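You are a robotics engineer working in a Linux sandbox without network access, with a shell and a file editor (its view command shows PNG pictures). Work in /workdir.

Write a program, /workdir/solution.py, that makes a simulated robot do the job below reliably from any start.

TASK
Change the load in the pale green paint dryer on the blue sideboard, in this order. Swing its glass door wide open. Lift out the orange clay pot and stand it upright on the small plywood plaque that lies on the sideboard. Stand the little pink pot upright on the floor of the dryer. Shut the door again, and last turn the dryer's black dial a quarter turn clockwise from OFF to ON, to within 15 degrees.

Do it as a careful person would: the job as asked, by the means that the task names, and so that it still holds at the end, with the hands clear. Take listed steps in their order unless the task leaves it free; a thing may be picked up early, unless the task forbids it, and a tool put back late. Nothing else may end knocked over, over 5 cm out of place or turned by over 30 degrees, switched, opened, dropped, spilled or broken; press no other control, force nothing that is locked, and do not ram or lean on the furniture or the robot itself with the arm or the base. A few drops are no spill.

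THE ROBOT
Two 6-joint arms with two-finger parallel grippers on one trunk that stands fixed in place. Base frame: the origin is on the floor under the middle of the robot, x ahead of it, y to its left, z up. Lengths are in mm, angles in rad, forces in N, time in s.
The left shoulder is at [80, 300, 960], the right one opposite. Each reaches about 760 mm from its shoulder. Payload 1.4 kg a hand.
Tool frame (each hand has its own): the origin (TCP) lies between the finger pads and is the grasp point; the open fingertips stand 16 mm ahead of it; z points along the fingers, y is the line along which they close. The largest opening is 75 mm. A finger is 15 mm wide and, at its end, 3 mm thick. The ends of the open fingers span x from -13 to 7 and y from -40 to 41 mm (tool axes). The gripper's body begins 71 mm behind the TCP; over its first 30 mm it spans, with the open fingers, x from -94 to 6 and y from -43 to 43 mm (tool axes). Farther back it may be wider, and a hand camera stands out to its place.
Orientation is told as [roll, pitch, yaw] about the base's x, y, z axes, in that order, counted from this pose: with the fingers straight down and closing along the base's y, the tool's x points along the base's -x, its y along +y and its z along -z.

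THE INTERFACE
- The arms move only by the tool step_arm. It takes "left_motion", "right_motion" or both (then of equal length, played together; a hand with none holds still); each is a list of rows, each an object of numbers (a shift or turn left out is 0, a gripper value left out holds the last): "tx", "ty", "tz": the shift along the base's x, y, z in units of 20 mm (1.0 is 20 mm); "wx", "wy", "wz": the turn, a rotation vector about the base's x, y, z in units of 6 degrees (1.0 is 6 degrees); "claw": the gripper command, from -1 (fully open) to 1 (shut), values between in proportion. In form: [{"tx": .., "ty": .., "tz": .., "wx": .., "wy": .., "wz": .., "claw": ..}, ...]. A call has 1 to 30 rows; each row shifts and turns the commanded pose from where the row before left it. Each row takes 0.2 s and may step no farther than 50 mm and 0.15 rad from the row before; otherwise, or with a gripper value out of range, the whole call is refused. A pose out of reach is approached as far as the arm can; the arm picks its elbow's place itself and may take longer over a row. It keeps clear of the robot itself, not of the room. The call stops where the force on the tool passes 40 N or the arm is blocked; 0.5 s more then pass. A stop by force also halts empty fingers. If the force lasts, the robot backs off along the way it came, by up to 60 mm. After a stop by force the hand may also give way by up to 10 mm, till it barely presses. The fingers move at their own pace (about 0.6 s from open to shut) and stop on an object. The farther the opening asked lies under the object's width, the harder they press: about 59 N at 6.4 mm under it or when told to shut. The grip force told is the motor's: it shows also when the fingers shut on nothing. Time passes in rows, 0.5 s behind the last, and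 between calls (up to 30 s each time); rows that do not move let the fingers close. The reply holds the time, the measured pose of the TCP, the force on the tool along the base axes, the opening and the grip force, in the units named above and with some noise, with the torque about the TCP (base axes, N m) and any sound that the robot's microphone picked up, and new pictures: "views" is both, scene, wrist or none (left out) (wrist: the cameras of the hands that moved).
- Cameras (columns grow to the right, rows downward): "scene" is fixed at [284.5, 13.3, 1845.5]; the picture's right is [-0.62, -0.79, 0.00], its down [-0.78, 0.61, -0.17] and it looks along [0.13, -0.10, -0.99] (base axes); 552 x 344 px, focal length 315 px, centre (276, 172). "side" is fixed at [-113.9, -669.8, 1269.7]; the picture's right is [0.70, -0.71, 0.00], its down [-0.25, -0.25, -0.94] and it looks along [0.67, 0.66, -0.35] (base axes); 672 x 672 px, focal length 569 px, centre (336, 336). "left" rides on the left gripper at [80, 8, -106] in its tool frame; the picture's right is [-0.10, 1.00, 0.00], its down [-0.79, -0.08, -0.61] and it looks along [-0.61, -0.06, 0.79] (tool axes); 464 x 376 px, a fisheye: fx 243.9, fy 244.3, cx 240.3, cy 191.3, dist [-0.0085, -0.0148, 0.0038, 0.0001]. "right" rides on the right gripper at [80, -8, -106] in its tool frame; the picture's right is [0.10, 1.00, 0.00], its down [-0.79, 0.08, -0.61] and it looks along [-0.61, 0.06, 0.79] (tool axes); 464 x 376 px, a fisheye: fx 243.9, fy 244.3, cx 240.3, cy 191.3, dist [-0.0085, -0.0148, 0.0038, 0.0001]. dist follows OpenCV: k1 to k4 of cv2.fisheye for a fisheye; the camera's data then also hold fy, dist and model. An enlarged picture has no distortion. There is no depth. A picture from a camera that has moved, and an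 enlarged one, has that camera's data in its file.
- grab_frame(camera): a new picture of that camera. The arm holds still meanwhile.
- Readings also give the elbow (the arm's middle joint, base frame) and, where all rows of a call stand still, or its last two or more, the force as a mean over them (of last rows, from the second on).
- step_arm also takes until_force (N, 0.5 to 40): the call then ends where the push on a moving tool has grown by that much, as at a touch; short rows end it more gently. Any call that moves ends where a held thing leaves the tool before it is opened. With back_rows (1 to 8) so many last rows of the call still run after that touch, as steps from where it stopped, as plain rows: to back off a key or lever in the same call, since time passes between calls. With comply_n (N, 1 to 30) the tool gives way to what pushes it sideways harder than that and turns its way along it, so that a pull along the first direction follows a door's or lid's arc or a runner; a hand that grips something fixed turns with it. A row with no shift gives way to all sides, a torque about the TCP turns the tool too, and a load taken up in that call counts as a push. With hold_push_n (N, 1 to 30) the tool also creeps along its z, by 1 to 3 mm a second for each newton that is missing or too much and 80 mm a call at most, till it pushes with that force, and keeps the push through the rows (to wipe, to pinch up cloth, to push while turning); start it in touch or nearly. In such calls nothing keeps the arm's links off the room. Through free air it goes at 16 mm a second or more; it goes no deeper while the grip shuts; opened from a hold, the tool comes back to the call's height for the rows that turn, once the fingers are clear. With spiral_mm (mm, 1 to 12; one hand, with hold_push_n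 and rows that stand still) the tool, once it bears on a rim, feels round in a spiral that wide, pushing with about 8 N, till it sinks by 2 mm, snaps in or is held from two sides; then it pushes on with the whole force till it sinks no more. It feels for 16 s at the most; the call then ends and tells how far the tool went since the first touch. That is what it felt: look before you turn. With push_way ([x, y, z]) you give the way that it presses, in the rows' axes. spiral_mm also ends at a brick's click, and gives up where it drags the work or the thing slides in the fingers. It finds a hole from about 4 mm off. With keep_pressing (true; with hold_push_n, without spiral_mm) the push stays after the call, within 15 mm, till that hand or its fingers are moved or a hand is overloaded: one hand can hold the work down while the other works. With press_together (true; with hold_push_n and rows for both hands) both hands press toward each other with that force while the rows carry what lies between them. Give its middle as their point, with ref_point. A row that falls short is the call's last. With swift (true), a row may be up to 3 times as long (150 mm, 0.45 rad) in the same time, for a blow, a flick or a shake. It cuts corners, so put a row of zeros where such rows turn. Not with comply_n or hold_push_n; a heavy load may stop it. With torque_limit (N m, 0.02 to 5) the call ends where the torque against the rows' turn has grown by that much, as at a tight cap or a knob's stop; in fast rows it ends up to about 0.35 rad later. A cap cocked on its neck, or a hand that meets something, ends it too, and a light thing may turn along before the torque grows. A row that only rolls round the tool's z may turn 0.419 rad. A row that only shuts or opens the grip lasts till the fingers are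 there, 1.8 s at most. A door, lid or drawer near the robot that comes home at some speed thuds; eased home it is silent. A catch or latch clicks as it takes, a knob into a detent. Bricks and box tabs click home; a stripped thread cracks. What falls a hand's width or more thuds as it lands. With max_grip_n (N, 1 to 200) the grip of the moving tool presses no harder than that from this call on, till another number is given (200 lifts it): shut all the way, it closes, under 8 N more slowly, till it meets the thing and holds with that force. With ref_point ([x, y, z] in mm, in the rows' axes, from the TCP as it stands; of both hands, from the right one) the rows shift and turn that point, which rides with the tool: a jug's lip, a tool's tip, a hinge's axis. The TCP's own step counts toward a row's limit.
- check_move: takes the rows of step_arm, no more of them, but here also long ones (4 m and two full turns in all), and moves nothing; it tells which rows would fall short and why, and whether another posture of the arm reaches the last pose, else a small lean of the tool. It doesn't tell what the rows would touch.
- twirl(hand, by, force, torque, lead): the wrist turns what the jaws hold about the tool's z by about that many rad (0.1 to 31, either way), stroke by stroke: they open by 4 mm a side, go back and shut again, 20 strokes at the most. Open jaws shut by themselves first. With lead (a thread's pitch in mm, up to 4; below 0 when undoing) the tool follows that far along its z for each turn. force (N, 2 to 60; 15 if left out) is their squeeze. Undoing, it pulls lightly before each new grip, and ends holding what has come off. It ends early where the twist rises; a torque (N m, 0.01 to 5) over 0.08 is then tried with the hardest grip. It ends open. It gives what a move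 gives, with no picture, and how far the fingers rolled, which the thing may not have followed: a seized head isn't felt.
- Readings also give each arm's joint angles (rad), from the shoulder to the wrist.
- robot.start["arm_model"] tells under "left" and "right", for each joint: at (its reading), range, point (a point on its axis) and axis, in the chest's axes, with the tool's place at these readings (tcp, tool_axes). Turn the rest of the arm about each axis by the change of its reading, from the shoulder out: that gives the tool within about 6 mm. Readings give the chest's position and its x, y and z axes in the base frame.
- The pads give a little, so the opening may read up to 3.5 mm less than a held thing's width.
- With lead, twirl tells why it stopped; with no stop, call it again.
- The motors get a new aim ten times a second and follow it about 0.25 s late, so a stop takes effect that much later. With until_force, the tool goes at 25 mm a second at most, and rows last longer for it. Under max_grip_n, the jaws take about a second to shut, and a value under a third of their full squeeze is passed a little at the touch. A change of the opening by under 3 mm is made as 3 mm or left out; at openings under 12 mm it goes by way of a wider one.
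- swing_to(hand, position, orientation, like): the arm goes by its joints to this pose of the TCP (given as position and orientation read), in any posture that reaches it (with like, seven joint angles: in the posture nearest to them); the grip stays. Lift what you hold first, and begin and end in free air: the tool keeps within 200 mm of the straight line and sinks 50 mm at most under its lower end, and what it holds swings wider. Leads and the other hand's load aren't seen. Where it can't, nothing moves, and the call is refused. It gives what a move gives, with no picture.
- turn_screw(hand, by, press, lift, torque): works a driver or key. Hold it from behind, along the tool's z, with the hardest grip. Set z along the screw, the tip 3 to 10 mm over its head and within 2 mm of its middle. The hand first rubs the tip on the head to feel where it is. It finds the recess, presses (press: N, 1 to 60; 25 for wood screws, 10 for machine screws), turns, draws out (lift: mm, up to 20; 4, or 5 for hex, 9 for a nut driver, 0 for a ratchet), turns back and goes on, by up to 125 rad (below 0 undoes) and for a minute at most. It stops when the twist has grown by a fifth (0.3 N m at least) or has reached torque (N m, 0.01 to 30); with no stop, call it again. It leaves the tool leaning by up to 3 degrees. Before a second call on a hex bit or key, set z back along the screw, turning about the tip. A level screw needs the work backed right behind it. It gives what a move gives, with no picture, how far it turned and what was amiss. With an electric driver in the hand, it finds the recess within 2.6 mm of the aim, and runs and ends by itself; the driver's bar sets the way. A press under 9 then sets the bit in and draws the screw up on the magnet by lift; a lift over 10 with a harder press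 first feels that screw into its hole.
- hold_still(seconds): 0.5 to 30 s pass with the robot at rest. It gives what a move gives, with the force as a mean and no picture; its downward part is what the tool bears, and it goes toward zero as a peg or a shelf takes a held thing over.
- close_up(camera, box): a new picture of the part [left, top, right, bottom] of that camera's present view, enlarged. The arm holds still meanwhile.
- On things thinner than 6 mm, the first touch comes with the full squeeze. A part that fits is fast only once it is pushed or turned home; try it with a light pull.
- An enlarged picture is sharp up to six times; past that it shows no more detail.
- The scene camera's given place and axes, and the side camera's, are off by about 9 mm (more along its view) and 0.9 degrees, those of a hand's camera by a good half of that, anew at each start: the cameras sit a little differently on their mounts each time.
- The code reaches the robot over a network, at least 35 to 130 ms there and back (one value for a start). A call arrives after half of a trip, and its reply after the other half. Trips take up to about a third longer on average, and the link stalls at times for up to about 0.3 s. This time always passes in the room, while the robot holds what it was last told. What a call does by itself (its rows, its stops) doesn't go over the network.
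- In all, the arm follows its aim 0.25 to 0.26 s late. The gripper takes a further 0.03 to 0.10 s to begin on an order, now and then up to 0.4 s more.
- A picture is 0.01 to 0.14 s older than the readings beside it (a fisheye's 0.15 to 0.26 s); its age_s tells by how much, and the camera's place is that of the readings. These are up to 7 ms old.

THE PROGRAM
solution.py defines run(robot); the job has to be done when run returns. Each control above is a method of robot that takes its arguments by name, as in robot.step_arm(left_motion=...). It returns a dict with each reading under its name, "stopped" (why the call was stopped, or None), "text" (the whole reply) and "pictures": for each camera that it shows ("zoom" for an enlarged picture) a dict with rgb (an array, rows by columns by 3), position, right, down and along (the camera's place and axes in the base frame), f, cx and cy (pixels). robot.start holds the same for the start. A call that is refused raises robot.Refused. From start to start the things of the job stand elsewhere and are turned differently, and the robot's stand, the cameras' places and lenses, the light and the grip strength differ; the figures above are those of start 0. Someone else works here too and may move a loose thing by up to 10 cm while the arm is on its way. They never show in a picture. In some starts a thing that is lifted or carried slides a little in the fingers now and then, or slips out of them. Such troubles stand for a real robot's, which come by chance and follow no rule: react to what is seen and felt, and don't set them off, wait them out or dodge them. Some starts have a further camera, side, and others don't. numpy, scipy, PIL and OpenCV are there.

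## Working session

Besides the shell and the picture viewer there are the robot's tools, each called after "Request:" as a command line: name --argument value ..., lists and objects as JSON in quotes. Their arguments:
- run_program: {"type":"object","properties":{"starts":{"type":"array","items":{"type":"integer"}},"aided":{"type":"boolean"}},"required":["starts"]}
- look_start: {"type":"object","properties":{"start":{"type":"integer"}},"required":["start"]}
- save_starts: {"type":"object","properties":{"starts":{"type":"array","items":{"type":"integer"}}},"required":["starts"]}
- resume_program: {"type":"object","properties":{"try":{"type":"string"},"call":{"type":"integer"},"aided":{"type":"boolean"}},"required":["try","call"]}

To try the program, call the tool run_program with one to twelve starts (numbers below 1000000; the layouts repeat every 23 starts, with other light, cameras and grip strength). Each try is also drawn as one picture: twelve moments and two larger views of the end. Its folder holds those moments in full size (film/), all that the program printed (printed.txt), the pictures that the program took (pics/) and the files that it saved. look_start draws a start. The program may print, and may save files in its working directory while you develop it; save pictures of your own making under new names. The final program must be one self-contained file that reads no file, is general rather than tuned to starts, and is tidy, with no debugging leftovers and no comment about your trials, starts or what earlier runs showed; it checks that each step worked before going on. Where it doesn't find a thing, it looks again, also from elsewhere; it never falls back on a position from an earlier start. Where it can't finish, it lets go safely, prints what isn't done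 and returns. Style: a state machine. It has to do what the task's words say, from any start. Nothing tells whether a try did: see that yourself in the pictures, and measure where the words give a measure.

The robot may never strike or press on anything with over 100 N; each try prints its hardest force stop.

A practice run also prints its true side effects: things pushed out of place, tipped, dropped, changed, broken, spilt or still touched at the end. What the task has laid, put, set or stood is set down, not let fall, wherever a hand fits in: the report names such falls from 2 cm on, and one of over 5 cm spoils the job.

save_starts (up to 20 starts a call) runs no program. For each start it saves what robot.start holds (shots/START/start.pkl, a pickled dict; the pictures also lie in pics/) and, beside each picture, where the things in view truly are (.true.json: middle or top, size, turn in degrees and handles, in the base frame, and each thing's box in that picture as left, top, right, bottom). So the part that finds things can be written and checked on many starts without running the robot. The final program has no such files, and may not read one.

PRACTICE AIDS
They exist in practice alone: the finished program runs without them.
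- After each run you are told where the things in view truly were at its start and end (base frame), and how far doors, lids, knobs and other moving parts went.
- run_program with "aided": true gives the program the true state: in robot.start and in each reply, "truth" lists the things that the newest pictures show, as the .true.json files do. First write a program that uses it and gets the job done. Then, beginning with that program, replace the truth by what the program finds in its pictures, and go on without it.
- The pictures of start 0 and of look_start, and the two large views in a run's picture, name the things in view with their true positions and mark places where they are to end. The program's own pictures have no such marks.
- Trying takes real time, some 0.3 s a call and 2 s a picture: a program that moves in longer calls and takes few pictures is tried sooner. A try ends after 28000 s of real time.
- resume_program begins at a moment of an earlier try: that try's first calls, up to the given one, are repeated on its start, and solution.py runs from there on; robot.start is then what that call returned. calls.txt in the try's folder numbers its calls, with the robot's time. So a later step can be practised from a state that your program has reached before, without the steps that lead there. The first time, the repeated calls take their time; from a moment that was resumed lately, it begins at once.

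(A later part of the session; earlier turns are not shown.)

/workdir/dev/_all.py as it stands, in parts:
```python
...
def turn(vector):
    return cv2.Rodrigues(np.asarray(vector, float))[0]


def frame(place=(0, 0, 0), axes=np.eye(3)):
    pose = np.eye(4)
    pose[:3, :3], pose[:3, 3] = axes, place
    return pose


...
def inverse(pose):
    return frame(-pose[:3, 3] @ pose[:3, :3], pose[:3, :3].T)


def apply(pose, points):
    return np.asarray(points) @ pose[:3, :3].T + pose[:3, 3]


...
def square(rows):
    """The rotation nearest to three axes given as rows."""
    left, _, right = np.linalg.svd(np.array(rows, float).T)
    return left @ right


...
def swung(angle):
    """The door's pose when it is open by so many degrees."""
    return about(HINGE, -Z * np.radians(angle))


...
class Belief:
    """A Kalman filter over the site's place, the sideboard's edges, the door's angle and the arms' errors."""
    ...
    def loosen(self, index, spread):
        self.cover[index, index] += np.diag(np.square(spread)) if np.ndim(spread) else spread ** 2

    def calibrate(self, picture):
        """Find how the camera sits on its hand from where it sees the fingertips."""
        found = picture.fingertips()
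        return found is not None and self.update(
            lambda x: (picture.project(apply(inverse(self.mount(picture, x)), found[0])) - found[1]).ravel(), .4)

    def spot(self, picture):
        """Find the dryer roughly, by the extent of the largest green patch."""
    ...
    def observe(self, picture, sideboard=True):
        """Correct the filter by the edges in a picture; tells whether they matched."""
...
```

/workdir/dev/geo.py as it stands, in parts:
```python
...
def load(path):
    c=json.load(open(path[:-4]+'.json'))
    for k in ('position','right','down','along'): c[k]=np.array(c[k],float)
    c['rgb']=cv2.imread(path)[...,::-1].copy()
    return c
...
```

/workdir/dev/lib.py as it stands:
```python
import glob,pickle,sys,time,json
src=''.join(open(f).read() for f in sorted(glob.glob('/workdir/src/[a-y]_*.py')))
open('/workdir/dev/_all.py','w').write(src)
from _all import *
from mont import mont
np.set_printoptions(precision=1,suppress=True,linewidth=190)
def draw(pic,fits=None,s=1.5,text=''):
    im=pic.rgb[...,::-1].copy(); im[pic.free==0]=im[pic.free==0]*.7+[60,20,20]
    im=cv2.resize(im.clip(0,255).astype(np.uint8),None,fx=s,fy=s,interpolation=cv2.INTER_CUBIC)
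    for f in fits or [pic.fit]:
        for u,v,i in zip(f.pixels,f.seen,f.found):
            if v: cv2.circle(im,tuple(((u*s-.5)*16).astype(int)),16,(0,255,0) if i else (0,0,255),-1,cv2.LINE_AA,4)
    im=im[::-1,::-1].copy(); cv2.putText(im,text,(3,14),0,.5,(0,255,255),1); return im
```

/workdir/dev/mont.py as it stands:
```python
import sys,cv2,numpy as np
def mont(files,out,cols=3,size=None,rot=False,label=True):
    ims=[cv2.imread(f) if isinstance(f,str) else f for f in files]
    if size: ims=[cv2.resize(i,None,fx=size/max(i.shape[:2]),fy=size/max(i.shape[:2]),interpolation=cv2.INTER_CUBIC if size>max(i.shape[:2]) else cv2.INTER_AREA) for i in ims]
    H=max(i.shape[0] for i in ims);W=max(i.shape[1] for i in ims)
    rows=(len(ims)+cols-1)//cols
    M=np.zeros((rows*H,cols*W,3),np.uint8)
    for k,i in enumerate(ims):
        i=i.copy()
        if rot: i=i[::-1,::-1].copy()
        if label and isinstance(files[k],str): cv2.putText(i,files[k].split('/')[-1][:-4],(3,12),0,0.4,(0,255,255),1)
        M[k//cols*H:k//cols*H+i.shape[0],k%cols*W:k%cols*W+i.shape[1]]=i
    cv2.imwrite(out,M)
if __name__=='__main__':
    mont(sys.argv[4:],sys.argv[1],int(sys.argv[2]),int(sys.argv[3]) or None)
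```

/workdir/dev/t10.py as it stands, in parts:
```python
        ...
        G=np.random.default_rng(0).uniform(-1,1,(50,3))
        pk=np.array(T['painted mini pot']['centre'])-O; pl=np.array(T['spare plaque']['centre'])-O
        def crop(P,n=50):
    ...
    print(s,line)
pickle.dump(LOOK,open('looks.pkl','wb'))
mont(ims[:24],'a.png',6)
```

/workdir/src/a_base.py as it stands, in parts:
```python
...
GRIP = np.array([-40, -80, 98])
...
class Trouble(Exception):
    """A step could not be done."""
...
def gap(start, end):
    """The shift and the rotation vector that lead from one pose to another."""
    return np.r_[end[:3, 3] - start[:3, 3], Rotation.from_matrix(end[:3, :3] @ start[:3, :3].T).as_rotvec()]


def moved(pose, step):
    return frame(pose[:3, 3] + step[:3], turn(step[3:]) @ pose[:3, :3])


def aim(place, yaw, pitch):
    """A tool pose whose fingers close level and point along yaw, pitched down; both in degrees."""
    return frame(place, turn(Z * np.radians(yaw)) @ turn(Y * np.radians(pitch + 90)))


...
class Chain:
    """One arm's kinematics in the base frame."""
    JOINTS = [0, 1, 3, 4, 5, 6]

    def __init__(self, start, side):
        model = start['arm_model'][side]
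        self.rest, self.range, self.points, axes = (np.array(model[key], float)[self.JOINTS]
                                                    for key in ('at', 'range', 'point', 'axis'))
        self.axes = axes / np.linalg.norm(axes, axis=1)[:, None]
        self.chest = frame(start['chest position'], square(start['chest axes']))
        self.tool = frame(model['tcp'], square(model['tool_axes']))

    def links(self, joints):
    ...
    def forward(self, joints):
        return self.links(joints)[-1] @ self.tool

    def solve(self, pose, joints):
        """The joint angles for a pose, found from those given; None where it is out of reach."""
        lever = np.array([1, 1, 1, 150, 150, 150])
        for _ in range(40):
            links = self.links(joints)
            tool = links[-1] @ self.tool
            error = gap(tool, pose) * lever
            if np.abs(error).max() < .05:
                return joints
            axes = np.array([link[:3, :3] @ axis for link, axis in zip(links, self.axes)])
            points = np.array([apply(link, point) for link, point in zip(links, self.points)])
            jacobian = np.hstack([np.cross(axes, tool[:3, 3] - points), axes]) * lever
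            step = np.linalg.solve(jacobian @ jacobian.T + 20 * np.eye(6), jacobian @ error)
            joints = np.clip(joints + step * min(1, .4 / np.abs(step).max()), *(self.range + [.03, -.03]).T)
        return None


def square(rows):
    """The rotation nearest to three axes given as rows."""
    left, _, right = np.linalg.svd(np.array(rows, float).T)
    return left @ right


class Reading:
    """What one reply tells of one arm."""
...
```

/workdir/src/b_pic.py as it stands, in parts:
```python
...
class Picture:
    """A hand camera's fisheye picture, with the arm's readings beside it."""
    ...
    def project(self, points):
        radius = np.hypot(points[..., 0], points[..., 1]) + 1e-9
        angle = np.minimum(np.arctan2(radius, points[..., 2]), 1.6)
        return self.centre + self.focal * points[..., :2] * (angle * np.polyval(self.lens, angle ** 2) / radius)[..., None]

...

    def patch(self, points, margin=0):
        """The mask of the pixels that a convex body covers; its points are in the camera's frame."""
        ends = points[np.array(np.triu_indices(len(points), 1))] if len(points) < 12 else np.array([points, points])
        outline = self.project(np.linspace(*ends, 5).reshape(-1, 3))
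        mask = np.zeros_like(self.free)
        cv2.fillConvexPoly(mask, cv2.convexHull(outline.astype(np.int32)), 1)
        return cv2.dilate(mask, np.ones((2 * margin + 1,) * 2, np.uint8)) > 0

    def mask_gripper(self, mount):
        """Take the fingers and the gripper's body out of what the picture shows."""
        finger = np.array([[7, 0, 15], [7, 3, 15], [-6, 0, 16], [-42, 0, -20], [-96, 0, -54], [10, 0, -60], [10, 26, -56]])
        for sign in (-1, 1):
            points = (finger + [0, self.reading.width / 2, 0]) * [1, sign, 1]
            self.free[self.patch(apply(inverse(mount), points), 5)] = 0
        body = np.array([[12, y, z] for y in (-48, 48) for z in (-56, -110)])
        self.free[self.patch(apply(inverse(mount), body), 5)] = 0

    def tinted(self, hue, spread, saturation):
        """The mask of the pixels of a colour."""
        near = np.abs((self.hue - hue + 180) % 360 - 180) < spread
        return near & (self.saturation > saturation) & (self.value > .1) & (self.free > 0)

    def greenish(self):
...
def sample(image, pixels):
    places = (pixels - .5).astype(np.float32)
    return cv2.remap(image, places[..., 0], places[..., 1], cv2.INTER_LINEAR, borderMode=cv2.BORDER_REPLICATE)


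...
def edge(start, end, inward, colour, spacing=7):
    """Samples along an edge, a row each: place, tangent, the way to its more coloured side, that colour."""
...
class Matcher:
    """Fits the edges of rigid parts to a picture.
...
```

View /workdir/dev/a.png

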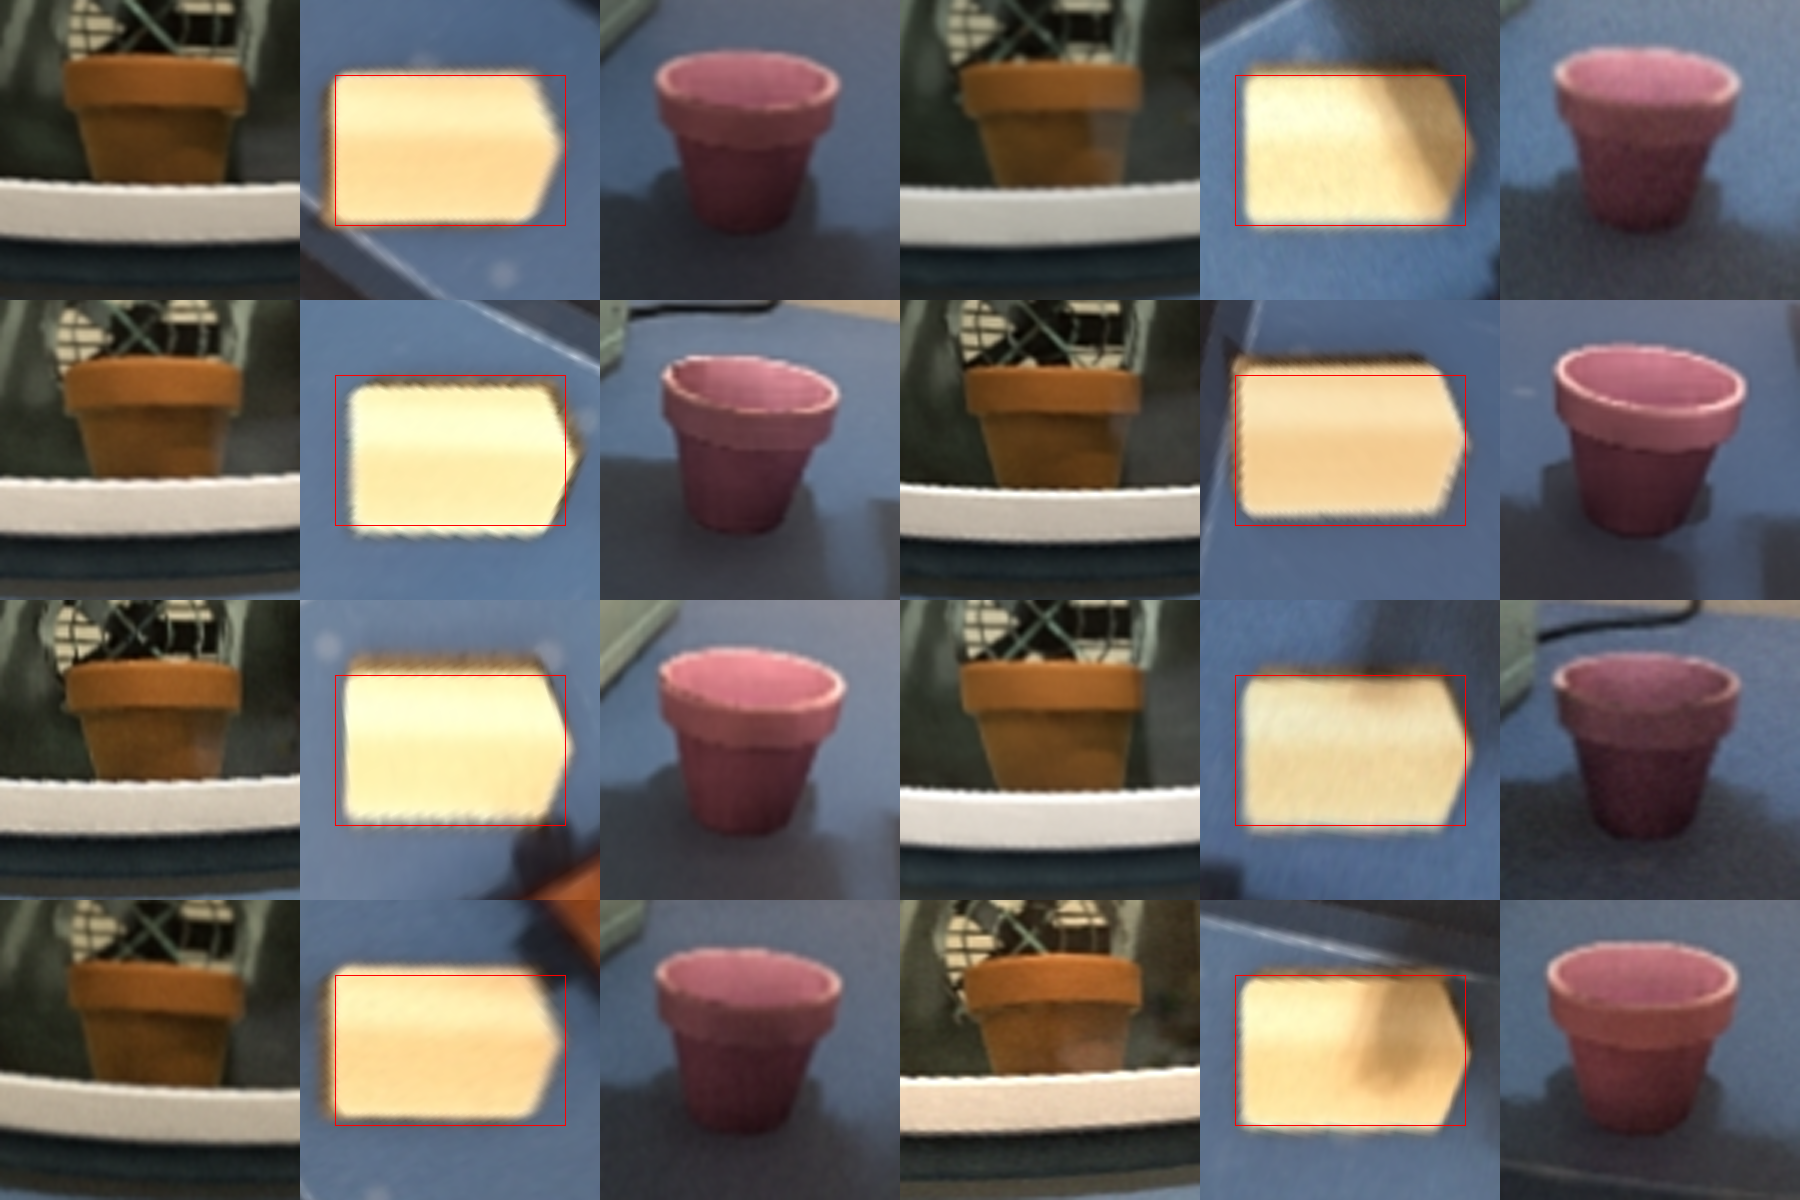

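```bash
cd /workdir/src && python - <<'E'
s=open('b_pic.py').read()
i=s.index('    def patch('); j=s.index('    def tinted(')
s=s[:i]+'''    def hide(self, points, margin):
        """Take a small convex body out of what the picture shows; its points are in the camera's frame."""
        mask = np.zeros_like(self.free)
        cv2.fillConvexPoly(mask, cv2.convexHull(self.project(points).astype(np.int32)), 1)
        self.free[cv2.dilate(mask, np.ones((2 * margin + 1,) * 2, np.uint8)) > 0] = 0

    def hide_gripper(self, mount):
        finger = np.array([[7, 0, 15], [7, 3, 15], [-6, 0, 16], [-42, 0, -20], [-96, 0, -54], [8, 0, -58], [8, 26, -56], [8, 32, -66]])
        for sign in (-1, 1):
            self.hide(apply(inverse(mount), (finger + Y * self.reading.width / 2) * [1, sign, 1]), 4)
        for left in range(-48, 48, 16):
            self.hide(apply(inverse(mount), [[10, y, z] for y in (left, left + 16) for z in (-57, -130)]), 4)

'''+s[j:]
s=s.replace('''    def tinted(self, hue, spread, saturation):
        """The mask of the pixels of a colour."""
        near = np.abs((self.hue - hue + 180) % 360 - 180) < spread
        return near & (self.saturation > saturation) & (self.value > .1) & (self.free > 0)
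''','''    def tinted(self, hue, spread, palest, deepest):
        """The mask of the pixels of a colour."""
        near = np.abs((self.hue - hue + 180) % 360 - 180) < spread
        return near & (self.saturation > palest) & (self.saturation < deepest) & (self.value > .08)
''')
open('b_pic.py','w').write(s)
s=open('c_site.py').read().replace('mask_gripper','hide_gripper'); open('c_site.py','w').write(s)
E
cat > d_things.py <<'E'
# ---------------------------------------------------------------- the loose things

def scan(picture, view, thing, places, yaws):
    """The place and yaw at which a thing's colour best fills its shape and stays out of its surroundings."""
    tint = picture.tinted(*thing.tint).astype(np.float32) * picture.free
    inside, outside = thing.probes()
    poses = np.array([view @ frame(place, turn(Z * yaw)) for place, yaw in zip(places, yaws)])
    pixels = picture.project(np.vstack([inside, outside]) @ poses[:, :3, :3].transpose(0, 2, 1) + poses[:, None, :3, 3])
    hits, seen = sample(tint, pixels), sample(picture.free, pixels)
    k = len(inside)
    score = hits[:, :k].sum(1) / (.8 * seen[:, :k].sum(1) + .2 * k) - hits[:, k:].sum(1) / (seen[:, k:].sum(1) + 1)
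    return [(places[n], yaws[n]) for n in [score.argmax()] if score[n] > .35]


def tinted_places(picture, view, thing, places, height):
    pixels = picture.project(apply(view, places + Z * height))[None]
    mask = ndimage.binary_dilation(picture.tinted(*thing.tint) & (picture.free > 0), iterations=3)
    return places[sample(mask.astype(np.uint8), pixels[:, :32000])[0] > 0]


def grid(low, high, height):
    xs, ys = np.meshgrid(*(np.arange(a, b + 1, 5.) for a, b in zip(low, high)))
    return np.c_[xs.ravel(), ys.ravel(), np.full(xs.size, height)]


def convincing(fit, share):
    return fit.seen.mean() > .35 and fit.found.sum() > share * fit.seen.sum()


class Pot:
    """A flower pot: a cone under a straight rim band. Its frame stands in the middle of its foot."""

    def __init__(self, name, scale, tint, colour):
        self.name, self.tint, self.colour = name, tint, np.array(colour)
        self.foot, self.neck, self.radius, self.band, self.height = scale * np.array([21.5, 28.5, 33, 42, 56])
        self.place = None

    def hull(self):
        ring = np.array([[np.cos(a), np.sin(a), 0] for a in np.arange(0, 2 * np.pi, np.pi / 8)])
        return np.vstack([ring * self.foot, ring * self.radius + Z * self.band, ring * self.radius + Z * self.height])

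    def probes(self):
        """Points that show inside and outside the pot when it is seen along x."""
        levels = [(self.foot, .1), ((self.foot + self.neck) / 2, .4), (self.radius, .87)]
        inside = [[0, k * (radius - 3), z * self.height] for radius, z in levels for k in (-1, -.5, 0, .5, 1)]
        outside = [[0, k * (radius + 6), z * self.height] for radius, z in levels for k in (-1, 1)]
        return (np.array(inside + [[3 - self.foot, 0, 2], [0, 0, self.height - 3]]),
                np.array(outside + [[-self.foot - 4, 0, -4], [self.radius, 0, self.height + 12]]))

    def edges(self, eye):
        """The samples of the silhouette, for an eye in the pot's frame."""
        bearing, distance = np.arctan2(eye[1], eye[0]), np.hypot(*eye[:2])

        def out(angle):
            return np.array([np.cos(bearing + angle), np.sin(bearing + angle), 0])
        rows = []
        for sign in (-1, 1):
            way = out(sign * np.arccos((self.foot + (self.neck - self.foot) * eye[2] / self.band) / distance))
            top = .9 * self.band - self.radius * .45 * max(0, eye[2] - self.band) / distance
            rows.append(edge(way * self.foot, way * np.interp(top, [0, self.band], [self.foot, self.neck]) + Z * top, -way, self.colour, 3))
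            way = out(sign * np.arccos(self.radius / distance))
            rows.append(edge(way * self.radius + Z * self.band, way * self.radius + Z * self.height, -way, self.colour, 3))
        for angle in np.linspace(-1.05, 1.05, 13):
            for radius, z, far, inward in ((self.foot, 0, eye[2] < 0, Z), (self.radius, self.height, eye[2] > self.height, -Z)):
                way = out(angle + np.pi * far)
                rows.append(np.r_[way * radius + Z * z, np.cross(Z, way), inward, self.colour])
        return np.vstack(rows)

    def fit(self, picture, view, place, spread):
        """Fit the pot's place and lean, near a guess."""
        def poses(state):
            return [view @ frame(state[:3], turn([*state[3:], 0]))]
        matcher = Matcher(picture, poses, lambda state: [self.edges(inverse(poses(state)[0])[:3, 3])], [.1, .1, .1, 1e-3, 1e-3])
        return matcher.fit(np.r_[place, 0, 0], np.diag(np.square(spread)), 1.)

    def find(self, picture, view, places):
        """Where the pot stands upright on or near one of the places, or None."""
        places = tinted_places(picture, view, self, places, self.height / 2)
        if len(places):
            rays = places - inverse(view)[:3, 3]
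            for place, _ in scan(picture, view, self, places, np.arctan2(rays[:, 1], rays[:, 0])):
                fit = self.last = self.fit(picture, view, place, [8, 8, 1.5, .01, .01])
                if convincing(fit, .62):
                    return fit.state[:3]
        return None


class Plaque:
    """The plywood plaque: a board with one pointed end. Its frame lies in the middle of its top."""
    name, tint, colour, height = 'plaque', (39, 14, .2, .62), np.array([.7, .3, -.8]), 6
    CORNERS = np.array([[-43, -30, 0], [37, -30, 0], [49, 0, 0], [37, 30, 0], [-43, 30, 0]], float)

    def __init__(self):
        self.place = None

    def probes(self):
        rim = np.vstack([np.linspace(a, b, 3, endpoint=False) for a, b in zip(self.CORNERS, np.roll(self.CORNERS, -1, 0))])
        return np.vstack([rim * .85, rim[::3] * .4]), rim * 1.35 - Z * 4

    def edges(self, eye):
        rows = []
        for start, end in zip(self.CORNERS, np.roll(self.CORNERS, -1, 0)):
            inward = np.cross(Z, end - start) / np.linalg.norm(end - start)
            drop = Z * self.height * ((eye - start) @ inward < 0)
            rows.append(edge(start - drop, end - drop, inward, self.colour, 5))
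        return np.vstack(rows)

    def find(self, picture, view, places):
        """Where the middle of the plaque's top is, on or near one of the places, or None."""
        places = tinted_places(picture, view, self, places, 0)
        if not len(places):
            return None
        places = places[np.linspace(0, len(places) - 1, min(len(places), 1200)).astype(int)]
        yaws = np.arange(0, 2 * np.pi, np.pi / 12)

        def poses(state):
            return [view @ frame(state[:3], turn(Z * state[3]))]
        matcher = Matcher(picture, poses, lambda state: [self.edges(inverse(poses(state)[0])[:3, 3])], [.1, .1, .1, 1e-3])
        for place, yaw in scan(picture, view, self, np.repeat(places, len(yaws), 0), np.tile(yaws, len(places))):
            fits = [matcher.fit(np.r_[place, yaw + flip], np.diag(np.square([8, 8, 1.5, .2])), 1.) for flip in (0, np.pi)]
            fit = self.last = max(fits, key=lambda fit: fit.found.sum())
            if convincing(fit, .6):
                return fit.state[:3]
        return None


def clay_pot():
    return Pot('orange pot', 1, (24, 13, .58, 1), [.9, -1.1, -.1])


def pink_pot():
    return Pot('pink pot', 40 / 56, (345, 24, .22, .72), [1, -1.4, .4])


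E
cd ../dev && cat > t11.py <<'E'
from lib import *
L=pickle.load(open('looks.pkl','rb')); ims=[]; E={}
for s,t,h,r,C,M,T,O in L:
    p=Picture(r,h); p.hide_gripper(M); V=inverse(C); t0=time.time()
    pk=np.array(T['painted mini pot']['centre'])-O-[0,0,20]; a=np.radians(T['spare plaque']['yaw']); pl=np.array(T['spare plaque']['centre'])-O+[-3*np.cos(a),-3*np.sin(a),3]
    fits=[]; line=f'{s} {t} {h}'
    for th,tr,G in ((pink_pot(),pk,grid([-110,-700],[330,190],0)),(Plaque(),pl,grid([-110,-700],[330,190],6)),(clay_pot(),np.array([50,0,20]),grid([10,-60],[130,70],20))):
        if h=='left' and th.name!='orange pot' or th.name=='orange pot' and t!='handle': continue
        f=th.find(p,V,G)
        if hasattr(th,'last'): fits.append(th.last)
        if f is not None: E.setdefault((th.name,t),[]).append(np.r_[f-tr,100*th.last.found.sum()/th.last.seen.sum()])
        if f is None or np.abs(f-tr).max()>7: print(line,th.name,None if f is None else f-tr,(th.last.found.sum(),th.last.seen.sum(),th.last.state[:3]-tr) if hasattr(th,'last') else '',f'{time.time()-t0:.2f}')
    if fits and s<3 and t in('pink','plaque','handle'): ims.append(draw(p,fits,2.2,line)[380:780,250:850])
for k,v in E.items(): print(k,len(v),np.mean(v,0),np.std(v,0))
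mont(ims,'a.png',3)
E
python t11.py
```

```text
0 survey right pink pot [13.2  1.  -2.2] (np.int64(46), np.int64(46), array([13.2,  1. , -2.2])) 0.04
0 survey right plaque [11.7 -4.  -0.2] (np.int64(43), np.int64(56), array([11.7, -4. , -0.2])) 0.51
0 handle left orange pot None (np.int64(29), np.int64(58), array([15.2, -2.2,  1.9])) 0.03
0 pink right pink pot [ 9.   2.8 -2.4] (np.int64(44), np.int64(46), array([ 9. ,  2.8, -2.4])) 0.03
0 plaque right pink pot [10.5  6.1 -2.1] (np.int64(48), np.int64(48), array([10.5,  6.1, -2.1])) 0.03
0 dial right pink pot [11.9 -5.3  0.1] (np.int64(44), np.int64(48), array([11.9, -5.3,  0.1])) 0.05
0 dial right plaque None (np.int64(22), np.int64(56), array([380.5, 144.1,   3.1])) 0.39
1 survey right pink pot [12.9  4.5 -1.7] (np.int64(39), np.int64(46), array([12.9,  4.5, -1.7])) 0.03
1 handle left orange pot None (np.int64(14), np.int64(58), array([49.3, -0. ,  3.5])) 0.02
1 pink right pink pot [10.5  4.9 -2.5] (np.int64(42), np.int64(46), array([10.5,  4.9, -2.5])) 0.03
1 plaque right pink pot [13.6 10.6 -2.5] (np.int64(47), np.int64(48), array([13.6, 10.6, -2.5])) 0.03
1 plaque right plaque [ 7.9  4.8 -1.9] (np.int64(52), np.int64(56), array([ 7.9,  4.8, -1.9])) 0.30
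1 dial right pink pot None (np.int64(26), np.int64(50), array([ 210.6, -142.7,   -1.3])) 0.04
1 dial right plaque None (np.int64(22), np.int64(56), array([378. , 177.7,   2. ])) 0.38
2 survey right pink pot [14.5  4.1 -2. ] (np.int64(48), np.int64(48), array([14.5,  4.1, -2. ])) 0.03
2 handle left orange pot None (np.int64(26), np.int64(58), array([17.4, -2.4,  2.2])) 0.03
2 pink right pink pot [ 7.6  3.1 -2.6] (np.int64(44), np.int64(46), array([ 7.6,  3.1, -2.6])) 0.03
2 pink right plaque None (np.int64(19), np.int64(56), array([146.2, 596.2,   0.2])) 0.26
2 plaque right pink pot [11.   8.2 -2.4] (np.int64(48), np.int64(48), array([11. ,  8.2, -2.4])) 0.03
2 plaque right plaque [ 7.2  2.3 -2. ] (np.int64(55), np.int64(56), array([ 7.2,  2.3, -2. ])) 0.44
2 dial right pink pot [25.8 -8.  -1.6] (np.int64(48), np.int64(48), array([25.8, -8. , -1.6])) 0.09
2 dial right plaque None (np.int64(26), np.int64(56), array([381.8, 250.9,   2.1])) 0.40
3 survey right pink pot [14.  -0.5 -2.1] (np.int64(46), np.int64(46), array([14. , -0.5, -2.1])) 0.03
3 survey right plaque None (np.int64(24), np.int64(56), array([195.2, 533.3,   0.5])) 0.39
3 handle left orange pot None (np.int64(31), np.int64(58), array([16.9, -2.6,  0.7])) 0.03
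3 pink right pink pot [ 9.3  2.3 -2.5] (np.int64(43), np.int64(46), array([ 9.3,  2.3, -2.5])) 0.04
3 plaque right pink pot [12.6  8.3 -2.7] (np.int64(48), np.int64(48), array([12.6,  8.3, -2.7])) 0.03
3 dial right pink pot None (np.int64(21), np.int64(48), array([ 55.7, -45.4,  -3.3])) 0.04
3 dial right plaque None (np.int64(30), np.int64(56), array([400.6, 222.8,   3.1])) 0.40
4 survey right pink pot [11.5  0.6 -1.4] (np.int64(44), np.int64(46), array([11.5,  0.6, -1.4])) 0.03
4 survey right plaque [ 7.1  1.8 -1. ] (np.int64(54), np.int64(56), array([ 7.1,  1.8, -1. ])) 0.38
4 handle left orange pot None (np.int64(31), np.int64(58), array([10.2, -3. ,  0.8])) 0.02
4 top right plaque None (np.int64(31), np.int64(56), array([ 139. , -248.6,    0.3])) 0.39
4 pink right pink pot [10.6  2.3 -2.8] (np.int64(45), np.int64(46), array([10.6,  2.3, -2.8])) 0.03
4 plaque right pink pot [10.6  7.7 -2.7] (np.int64(45), np.int64(48), array([10.6,  7.7, -2.7])) 0.03
4 dial right pink pot [17.1 -7.5 -1.2] (np.int64(39), np.int64(48), array([17.1, -7.5, -1.2])) 0.05
4 dial right plaque [345.2 153.    3.5] (np.int64(34), np.int64(56), array([345.2, 153. ,   3.5])) 0.44
5 survey right pink pot [15.1  3.5 -2.2] (np.int64(43), np.int64(48), array([15.1,  3.5, -2.2])) 0.04
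5 handle left orange pot None (np.int64(33), np.int64(58), array([19.3, -1.5,  1.3])) 0.03
5 plaque right pink pot [17.5  8.1 -3.2] (np.int64(39), np.int64(42), array([17.5,  8.1, -3.2])) 0.03
5 dial right pink pot [26.7 -7.4 -0.7] (np.int64(45), np.int64(48), array([26.7, -7.4, -0.7])) 0.04
5 dial right plaque None (np.int64(7), np.int64(9), array([ 30.2, 580.2,   1.1])) 0.35
6 survey right pink pot [11.9  2.7 -1.2] (np.int64(46), np.int64(48), array([11.9,  2.7, -1.2])) 0.04
6 survey right plaque [ 9.7  3.3 -0.8] (np.int64(51), np.int64(56), array([ 9.7,  3.3, -0.8])) 0.43
6 handle left orange pot None (np.int64(31), np.int64(58), array([ 7. , -1. ,  0.9])) 0.03
6 pink right pink pot [ 8.5  3.6 -2.2] (np.int64(43), np.int64(46), array([ 8.5,  3.6, -2.2])) 0.03
6 plaque right pink pot [ 9.5  6.9 -1.7] (np.int64(47), np.int64(48), array([ 9.5,  6.9, -1.7])) 0.03
6 dial right pink pot [20.1 -8.3 -1.3] (np.int64(44), np.int64(48), array([20.1, -8.3, -1.3])) 0.04
6 dial right plaque None (np.int64(33), np.int64(56), array([336.4, 165.4,   2.8])) 0.37
7 survey right pink pot [10.9  2.5 -1.6] (np.int64(40), np.int64(46), array([10.9,  2.5, -1.6])) 0.03
7 handle left orange pot None (np.int64(32), np.int64(58), array([-13.2,   1. ,  -2.3])) 0.03
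7 pink right pink pot [10.6  4.4 -2.6] (np.int64(46), np.int64(46), array([10.6,  4.4, -2.6])) 0.03
7 plaque right pink pot [ 9.9  6.1 -2.3] (np.int64(45), np.int64(46), array([ 9.9,  6.1, -2.3])) 0.03
7 dial right plaque [401.8 139.7   2.9] (np.int64(34), np.int64(56), array([401.8, 139.7,   2.9])) 0.41
8 survey right pink pot [13.9  3.1 -2. ] (np.int64(46), np.int64(48), array([13.9,  3.1, -2. ])) 0.03
8 survey right plaque None (np.int64(16), np.int64(56), array([200.6, 521.4,  -0.8])) 0.45
8 handle left orange pot None (np.int64(23), np.int64(58), array([ 1. , -3.2, -0.1])) 0.03
8 pink right pink pot [ 7.9  3.1 -2.2] (np.int64(35), np.int64(46), array([ 7.9,  3.1, -2.2])) 0.03
8 pink right plaque None (np.int64(16), np.int64(56), array([288.5, 663.3,   0.1])) 0.32
8 plaque right pink pot [13.9  9.7 -3. ] (np.int64(48), np.int64(48), array([13.9,  9.7, -3. ])) 0.04
8 dial right pink pot [19.3 -7.6 -1.5] (np.int64(45), np.int64(48), array([19.3, -7.6, -1.5])) 0.04
8 dial right plaque [408.6 230.3   3.1] (np.int64(34), np.int64(56), array([408.6, 230.3,   3.1])) 0.41
9 survey right pink pot [10.   3.  -1.7] (np.int64(39), np.int64(46), array([10. ,  3. , -1.7])) 0.03
9 handle left orange pot None (np.int64(28), np.int64(58), array([16.7, -1.7,  1.6])) 0.03
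9 pink right pink pot [10.3  4.6 -2.3] (np.int64(43), np.int64(46), array([10.3,  4.6, -2.3])) 0.03
9 plaque right pink pot [10.5  9.4 -2. ] (np.int64(48), np.int64(48), array([10.5,  9.4, -2. ])) 0.03
9 plaque right plaque [ 7.3  4.1 -2.2] (np.int64(46), np.int64(56), array([ 7.3,  4.1, -2.2])) 0.44
9 dial right pink pot [ 9.5 -5.   0.3] (np.int64(34), np.int64(48), array([ 9.5, -5. ,  0.3])) 0.05
9 dial right plaque [391.3 201.    3. ] (np.int64(34), np.int64(56), array([391.3, 201. ,   3. ])) 0.44
10 survey right pink pot [11.4  2.4 -1.4] (np.int64(37), np.int64(46), array([11.4,  2.4, -1.4])) 0.03
10 survey right plaque None (np.int64(26), np.int64(56), array([194.6, 426.6,   1.3])) 0.43
10 handle left orange pot None (np.int64(32), np.int64(58), array([11.1, -0.2,  1.1])) 0.03
10 top right plaque None (np.int64(26), np.int64(56), array([168.5, 450.2,   0.4])) 0.46
10 pink right pink pot [11.6  4.4 -2.9] (np.int64(42), np.int64(46), array([11.6,  4.4, -2.9])) 0.03
10 pink right plaque None (np.int64(15), np.int64(56), array([261.2, 560.3,   0.5])) 0.40
10 plaque right pink pot [10.7  7.1 -2.9] (np.int64(41), np.int64(46), array([10.7,  7.1, -2.9])) 0.03
10 dial right pink pot None (np.int64(19), np.int64(32), array([ 15.1, -11.8,  -2.8])) 0.05
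10 dial right plaque None (np.int64(22), np.int64(56), array([373.7, 112.3,   2.4])) 0.36
11 survey right pink pot [13.6  4.9 -1.7] (np.int64(45), np.int64(46), array([13.6,  4.9, -1.7])) 0.04
11 survey right plaque None (np.int64(17), np.int64(56), array([307.4, 492.9,  -0.2])) 0.46
11 handle left orange pot None (np.int64(30), np.int64(58), array([19.2, -1.5,  2.5])) 0.03
11 pink right pink pot [ 8.5  3.2 -2.1] (np.int64(45), np.int64(46), array([ 8.5,  3.2, -2.1])) 0.04
11 pink right plaque None (np.int64(22), np.int64(56), array([215.6, 421.3,  -1.9])) 0.47
11 plaque right pink pot [10.7  6.4 -1.4] (np.int64(40), np.int64(41), array([10.7,  6.4, -1.4])) 0.08
11 dial right pink pot [19.8 -6.5 -1.6] (np.int64(34), np.int64(48), array([19.8, -6.5, -1.6])) 0.04
11 dial right plaque None (np.int64(25), np.int64(56), array([400.9, 100.9,   2.9])) 0.42
('pink pot', 'survey') 12 [12.7  2.7 -1.8 92.6] [1.5 1.5 0.3 6.7]
('plaque', 'survey') 8 [ 6.5  2.6 -0.5 89. ] [2.8 2.8 0.4 7.6]
('pink pot', 'top') 12 [ 5.2  2.9 -0.4 70.8] [0.4 1.1 0.3 3.2]
('plaque', 'top') 10 [ 3.2  2.9 -0.9 80.5] [1.3 1.9 0.4 9.7]
('pink pot', 'pink') 12 [ 9.3  3.4 -2.4 92.9] [1.4 0.9 0.2 5.9]
('plaque', 'pink') 8 [ 3.5  1.  -0.7 97.9] [1.1 0.8 0.5 3.5]
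('pink pot', 'plaque') 12 [11.7  7.9 -2.4 97.2] [2.2 1.4 0.5 3.4]
('plaque', 'plaque') 12 [ 5.5  3.1 -1.1 92.1] [ 1.3  1.3  0.8 10.5]
('pink pot', 'dial') 9 [17.4 -6.7 -0.8 85.4] [ 6.6  1.3  0.7 10.4]
('plaque', 'dial') 4 [386.7 181.    3.1  60.7] [24.7 36.5  0.2  0. ]
```

View /workdir/dev/a.png

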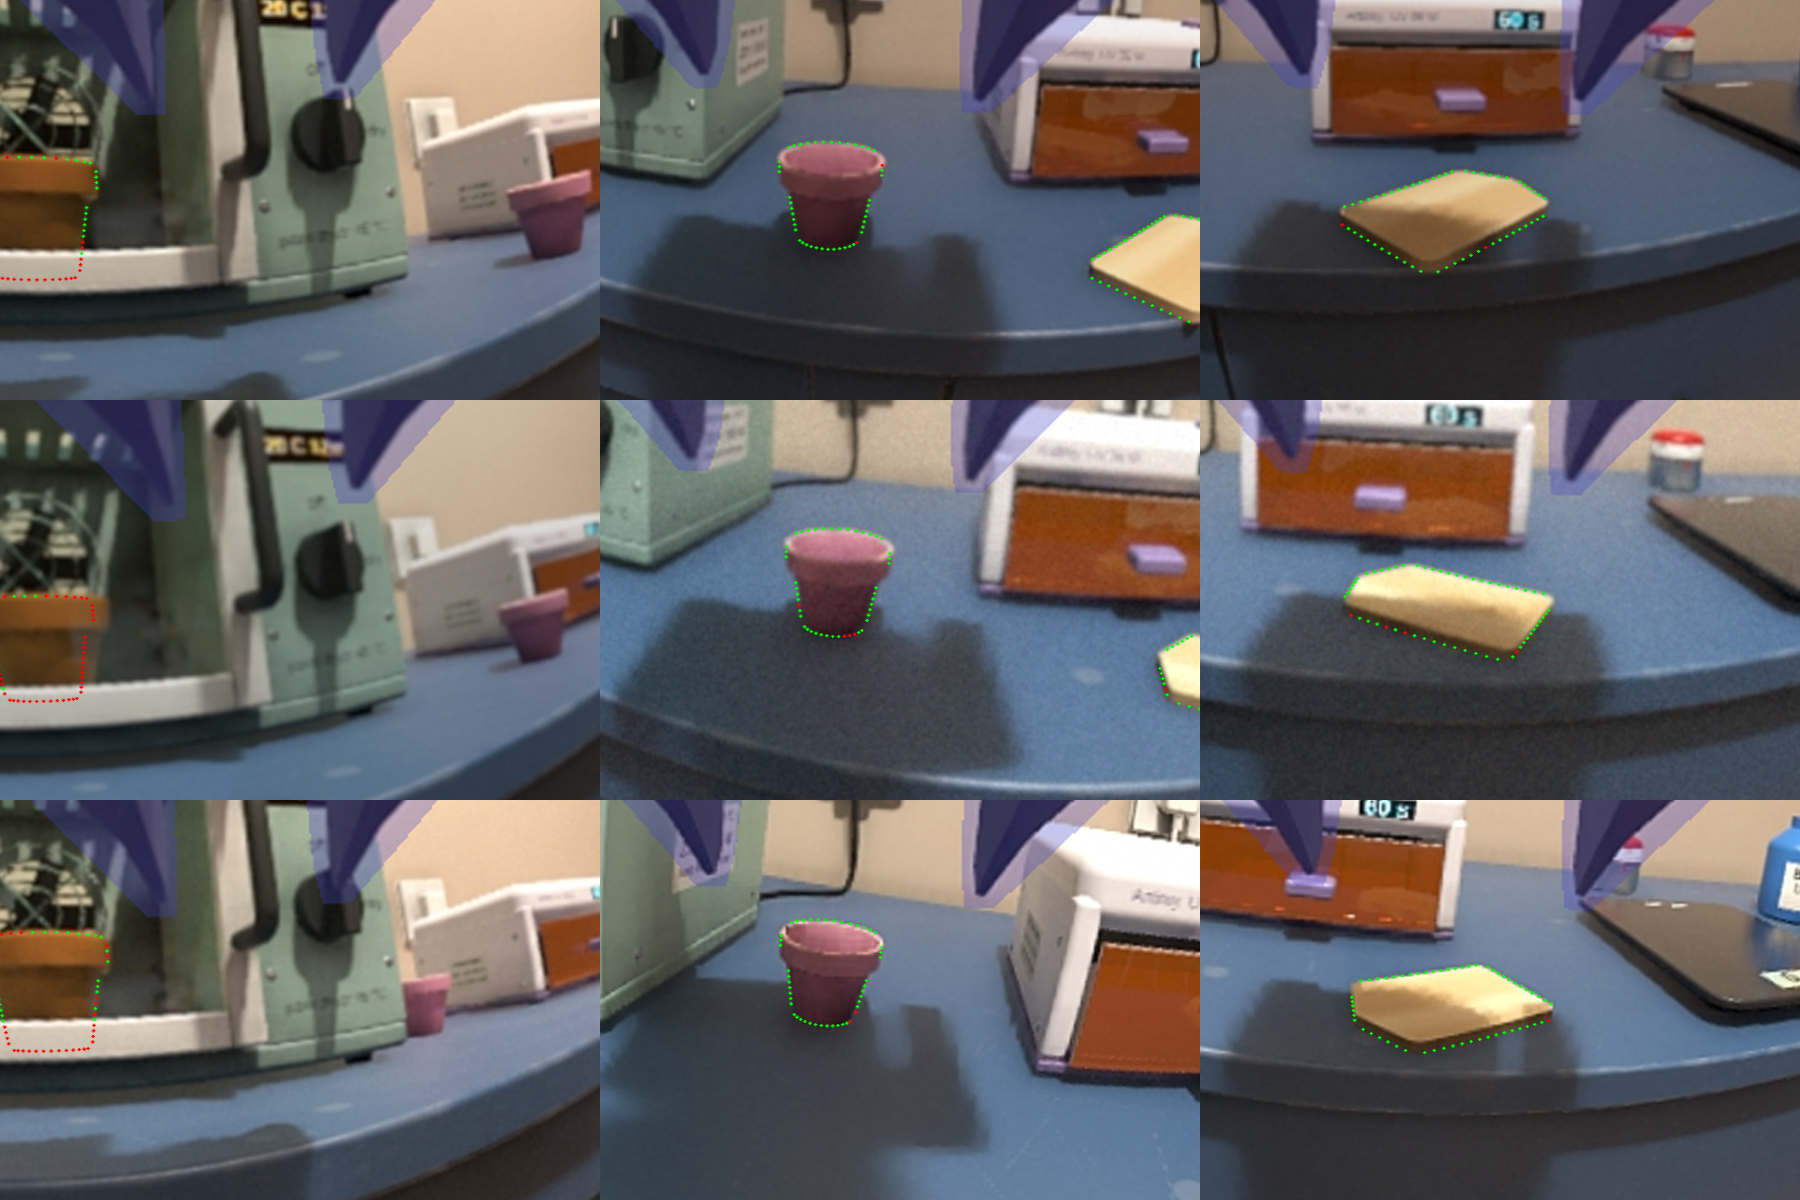

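```bash
cd /workdir/src && python - <<'E'
s=open('a_base.py').read()
i=s.index('    def solve('); j=s.index('def square(')
s=s[:i]+'''    def solve(self, pose, joints, offsets):
        """The readings at which joints with these offsets bring the tool to a pose; None if out of reach."""
        lever = np.array([1, 1, 1, 150, 150, 150])
        for _ in range(40):
            links = self.links(joints + offsets)
            tool = links[-1] @ self.tool
            error = gap(tool, pose) * lever
            if np.abs(error).max() < .05:
                return joints
            axes = np.array([link[:3, :3] @ axis for link, axis in zip(links, self.axes)])
            points = np.array([apply(link, point) for link, point in zip(links, self.points)])
            jacobian = np.hstack([np.cross(axes, tool[:3, 3] - points), axes]) * lever
            step = np.linalg.solve(jacobian @ jacobian.T + 20 * np.eye(6), jacobian @ error)
            joints = np.clip(joints + step * min(1, .4 / np.abs(step).max()), *self.range.T)
        return None


'''+s[j:]
s=s.replace("""        self.axes = axes / np""","""        self.range += [.03, -.03]
        self.range[2, 0] = self.LEAST_ELBOW
        self.axes = axes / np""").replace("    JOINTS = [0, 1, 3, 4, 5, 6]\n","    JOINTS = [0, 1, 3, 4, 5, 6]\n    LEAST_ELBOW = .45\n")
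open('a_base.py','w').write(s)
s=open('d_things.py').read()
s=s.replace('''    return [(places[n], yaws[n]) for n in [score.argmax()] if score[n] > .35]''','''    best = []
    while score.max() > .3 and len(best) < 3:
        best.append((places[score.argmax()], yaws[score.argmax()]))
        score[np.linalg.norm(places - best[-1][0], axis=1) < 50] = 0
    return best''').replace('The place and yaw at which','The places and yaws at which')
s=s.replace("(39, 14, .2, .62)","(46, 20, .14, .62)")
s=s.replace('''        places = tinted_places(picture, view, self, places, 0)
''','''        rays = inverse(view)[:3, 3] - places
        places = tinted_places(picture, view, self, places[rays[:, 2] > .2 * np.linalg.norm(rays, axis=1)], 0)
''')
s=s.replace('''    pixels = picture.project(apply(view, places + Z * height))[None]
    mask = ndimage.binary_dilation(picture.tinted(*thing.tint) & (picture.free > 0), iterations=3)
    return places[sample(mask.astype(np.uint8), pixels[:, :32000])[0] > 0]
''','''    columns, rows = picture.project(apply(view, places + Z * height)).T
    mask = ndimage.binary_dilation(picture.tinted(*thing.tint) & (picture.free > 0), iterations=2)
    return places[ndimage.map_coordinates(mask, [rows, columns], order=0)]
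''')
open('d_things.py','w').write(s)
E
cat > e_arm.py <<'E'
# ---------------------------------------------------------------- the arms

def blend(start, end, pace):
    """The poses of a straight way, at most pace mm and a matching turn apart."""
    step = gap(start, end)
    count = int(max(np.linalg.norm(step[:3]) / pace, np.linalg.norm(step[3:]) / min(.1, pace / 200))) + 1
    return [moved(start, step * (k + 1) / count) for k in range(count)]


def shifted(pose, shift):
    return frame(shift) @ pose


def backed(pose, distance):
    """A tool pose drawn back level by so many mm."""
    ahead = pose[:3, 2] * [1, 1, 0]
    return shifted(pose, -distance * ahead / np.linalg.norm(ahead))


class Arm:
    """Moves one tool to true poses in the site frame."""

    def __init__(self, robot, side, belief):
        self.robot, self.side, self.belief, self.chain = robot, side, belief, belief.chains[side]
        self.reading = Reading(robot.start, side)
        self.command = self.reading.pose
        self.stopped = None

    @property
    def pose(self):
        return self.belief.tool(self.side, self.reading)

    def joints_for(self, pose, near=None):
        return self.chain.solve(self.belief.site() @ pose, self.reading.joints if near is None else near,
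                                self.belief.state[Belief.OFFSETS[self.side]])

    def call(self, rows, views='none', **options):
        reply = self.robot.step_arm(**{self.side + '_motion': rows}, views=views, **options)
        self.reading, self.stopped = Reading(reply, self.side), reply['stopped']
        if self.stopped or any('out of reach' in key for key in reply):
            self.command = self.reading.pose
        return reply

    def drive(self, commands, **options):
        """Send poses as the readings count them; ends early where the arm is stopped."""
        rows = []
        for goal in commands:
            for command in blend(self.command, goal, 45):
                step = gap(self.command, command)
                rows.append(dict(zip(('tx', 'ty', 'tz', 'wx', 'wy', 'wz'), np.r_[step[:3] / 20, np.degrees(step[3:]) / 6].tolist())))
                self.command = command
        rows.append({})
        for first in range(0, len(rows), 30):
            self.call(rows[first:first + 30], **options)
            if self.stopped:
                break

    def follow(self, poses, **options):
        joints, commands = None, []
        for pose in poses:
            joints = self.joints_for(pose, joints)
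            if joints is None:
                raise Trouble(f'the {self.side} hand cannot reach {pose[:3, 3].round()}')
            commands.append(self.chain.forward(joints))
        self.drive(commands, **options)

    def move(self, pose, pace=25):
        self.follow(blend(self.pose, pose, pace))
        if self.stopped:
            raise Trouble(f'the {self.side} hand was stopped: {self.stopped}')

    def settle(self, pose, tolerance=1.2):
        """Make up for the joints' friction and sag until the tool rests at a pose."""
        site = self.belief.site()
        for _ in range(5):
            error = gap(site @ self.pose, site @ pose)
            if np.linalg.norm(error[:3]) < tolerance and np.linalg.norm(error[3:]) < .025:
                return
            command = moved(self.command, error)
            if np.linalg.norm(gap(moved(self.reading.pose, error), command)[:3]) > 18:
                return
            self.drive(blend(self.command, command, 8))

    def reach(self, pose, pace=12):
        self.move(pose, pace)
        self.settle(pose)

    def open(self, width=75):
        self.call([{'claw': 1 - width / 37.5}, {}, {}, {}])

    def close(self, force):
        self.call([{'claw': 1}, {}, {}, {}, {}], max_grip_n=force)
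        return self.reading.width

    def picture(self):
        return Picture(self.call([{}], views='wrist'), self.side)


E
cat > z_dev.py <<'E'
# ---- development only
import pickle, time
class Rec:
    def __init__(s, robot):
        s.r = robot; s.start = robot.start; s.Refused = robot.Refused; s.log = [('start', {}, robot.start, '')]; s.tag = ''; s.notes = []
    def __getattr__(s, name):
        def f(**k):
            r = getattr(s.r, name)(**k); s.log.append((name, k, dict(r), s.tag)); s.last = r
            snd = [l for l in r['text'].split('\n') if any(w in l.lower() for w in ('sound', 'heard', 'stopped', 'reach', 'short'))]
            if snd: print('   #', len(s.log) - 1, snd)
            return r
        return f
    def save(s):
        pickle.dump(s.log, open('log.pkl', 'wb'))
np.set_printoptions(precision=1, suppress=True, linewidth=190)
E
cat > ../dev/x1.py <<'E'
def run(robot):
    rec=Rec(robot)
    try: test(rec)
    finally: rec.save()
def test(robot):
    B=Belief(robot.start); L,R=Arm(robot,'left',B),Arm(robot,'right',B)
    def look(a,tag):
        robot.tag=tag; p=a.picture(); b=a.pose; ok=B.observe(p); g=gap(b,a.pose); robot.tag=''
        print(tag,ok,p.fit.found.sum(),p.fit.seen.sum(),'shift',g[:3],'at',a.pose[:3,3],'door',B.state[7].round(1)); return p
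    for a,sg in((L,1),(R,-1)):
        a.drive(blend(a.command,aim([330,220*sg,1000],-18*sg,16),30)); robot.tag='survey'; p=a.picture(); robot.tag=''
        print(B.calibrate(p),B.spot(p),B.observe(p,False) if sg>0 else '',B.observe(p))
    L.open(45)
    L.move(aim([-150,-30,140],-15,25)); look(L,'near')
    G=aim(GRIP,-15,18)
    L.move(backed(G,55)); look(L,'pre')
    L.reach(backed(G,30)); look(L,'pre2')
    L.reach(G); look(L,'at'); L.settle(G)
    print('width',L.close(20),L.reading.force); look(L,'held')
    def arc(a): return aim(apply(swung(a),GRIP),-15-a*.28,18)
    a0=0
    for a1 in (4,10,30,60,85,105):
        L.follow([arc(a) for a in np.linspace(a0,a1,int((a1-a0)/(1 if a1<11 else 3))+1)[1:]]); a0=a1
        B.state[7]=a1; B.loosen(7,2.)
        print(a1,L.reading.force,L.reading.width,gap(arc(a1),L.pose)[:3],robot.last['left_wrist_torque'],L.reading.joints); look(L,f'arc{a1}')
        print([t['now'] for t in robot.last['truth'] if t['name']=='dryer door'])
    L.open(45); L.move(backed(arc(105),50),12); look(L,'back')
    L.move(shifted(L.pose,[0,0,170])); look(L,'up')
    L.open(); L.move(aim([-130,20,270],-12,35)); look(L,'over')
    L.move(aim([-110,30,100],-12,30)); look(L,'front')
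    L.move(aim([-40,18,60],-12,28)); look(L,'mouth')
    L.move(aim([-10,12,52],-12,27)); look(L,'mouth2')
    L.move(aim([-110,30,100],-12,30)); L.move(aim([-180,100,270],-12,35))
    R.move(aim([-130,-100,120],20,40)); look(R,'right'); R.move(aim([-90,-50,60],20,40)); look(R,'right2')
E
cat > ../dev/mk.sh <<'E'
#!/bin/bash
cd /workdir; cat src/[a-y]_*.py src/z_dev.py dev/$1 > solution.py; python -c "import solution"
E
chmod +x ../dev/mk.sh; ../dev/mk.sh x1.py
```

```text
(no output)
```

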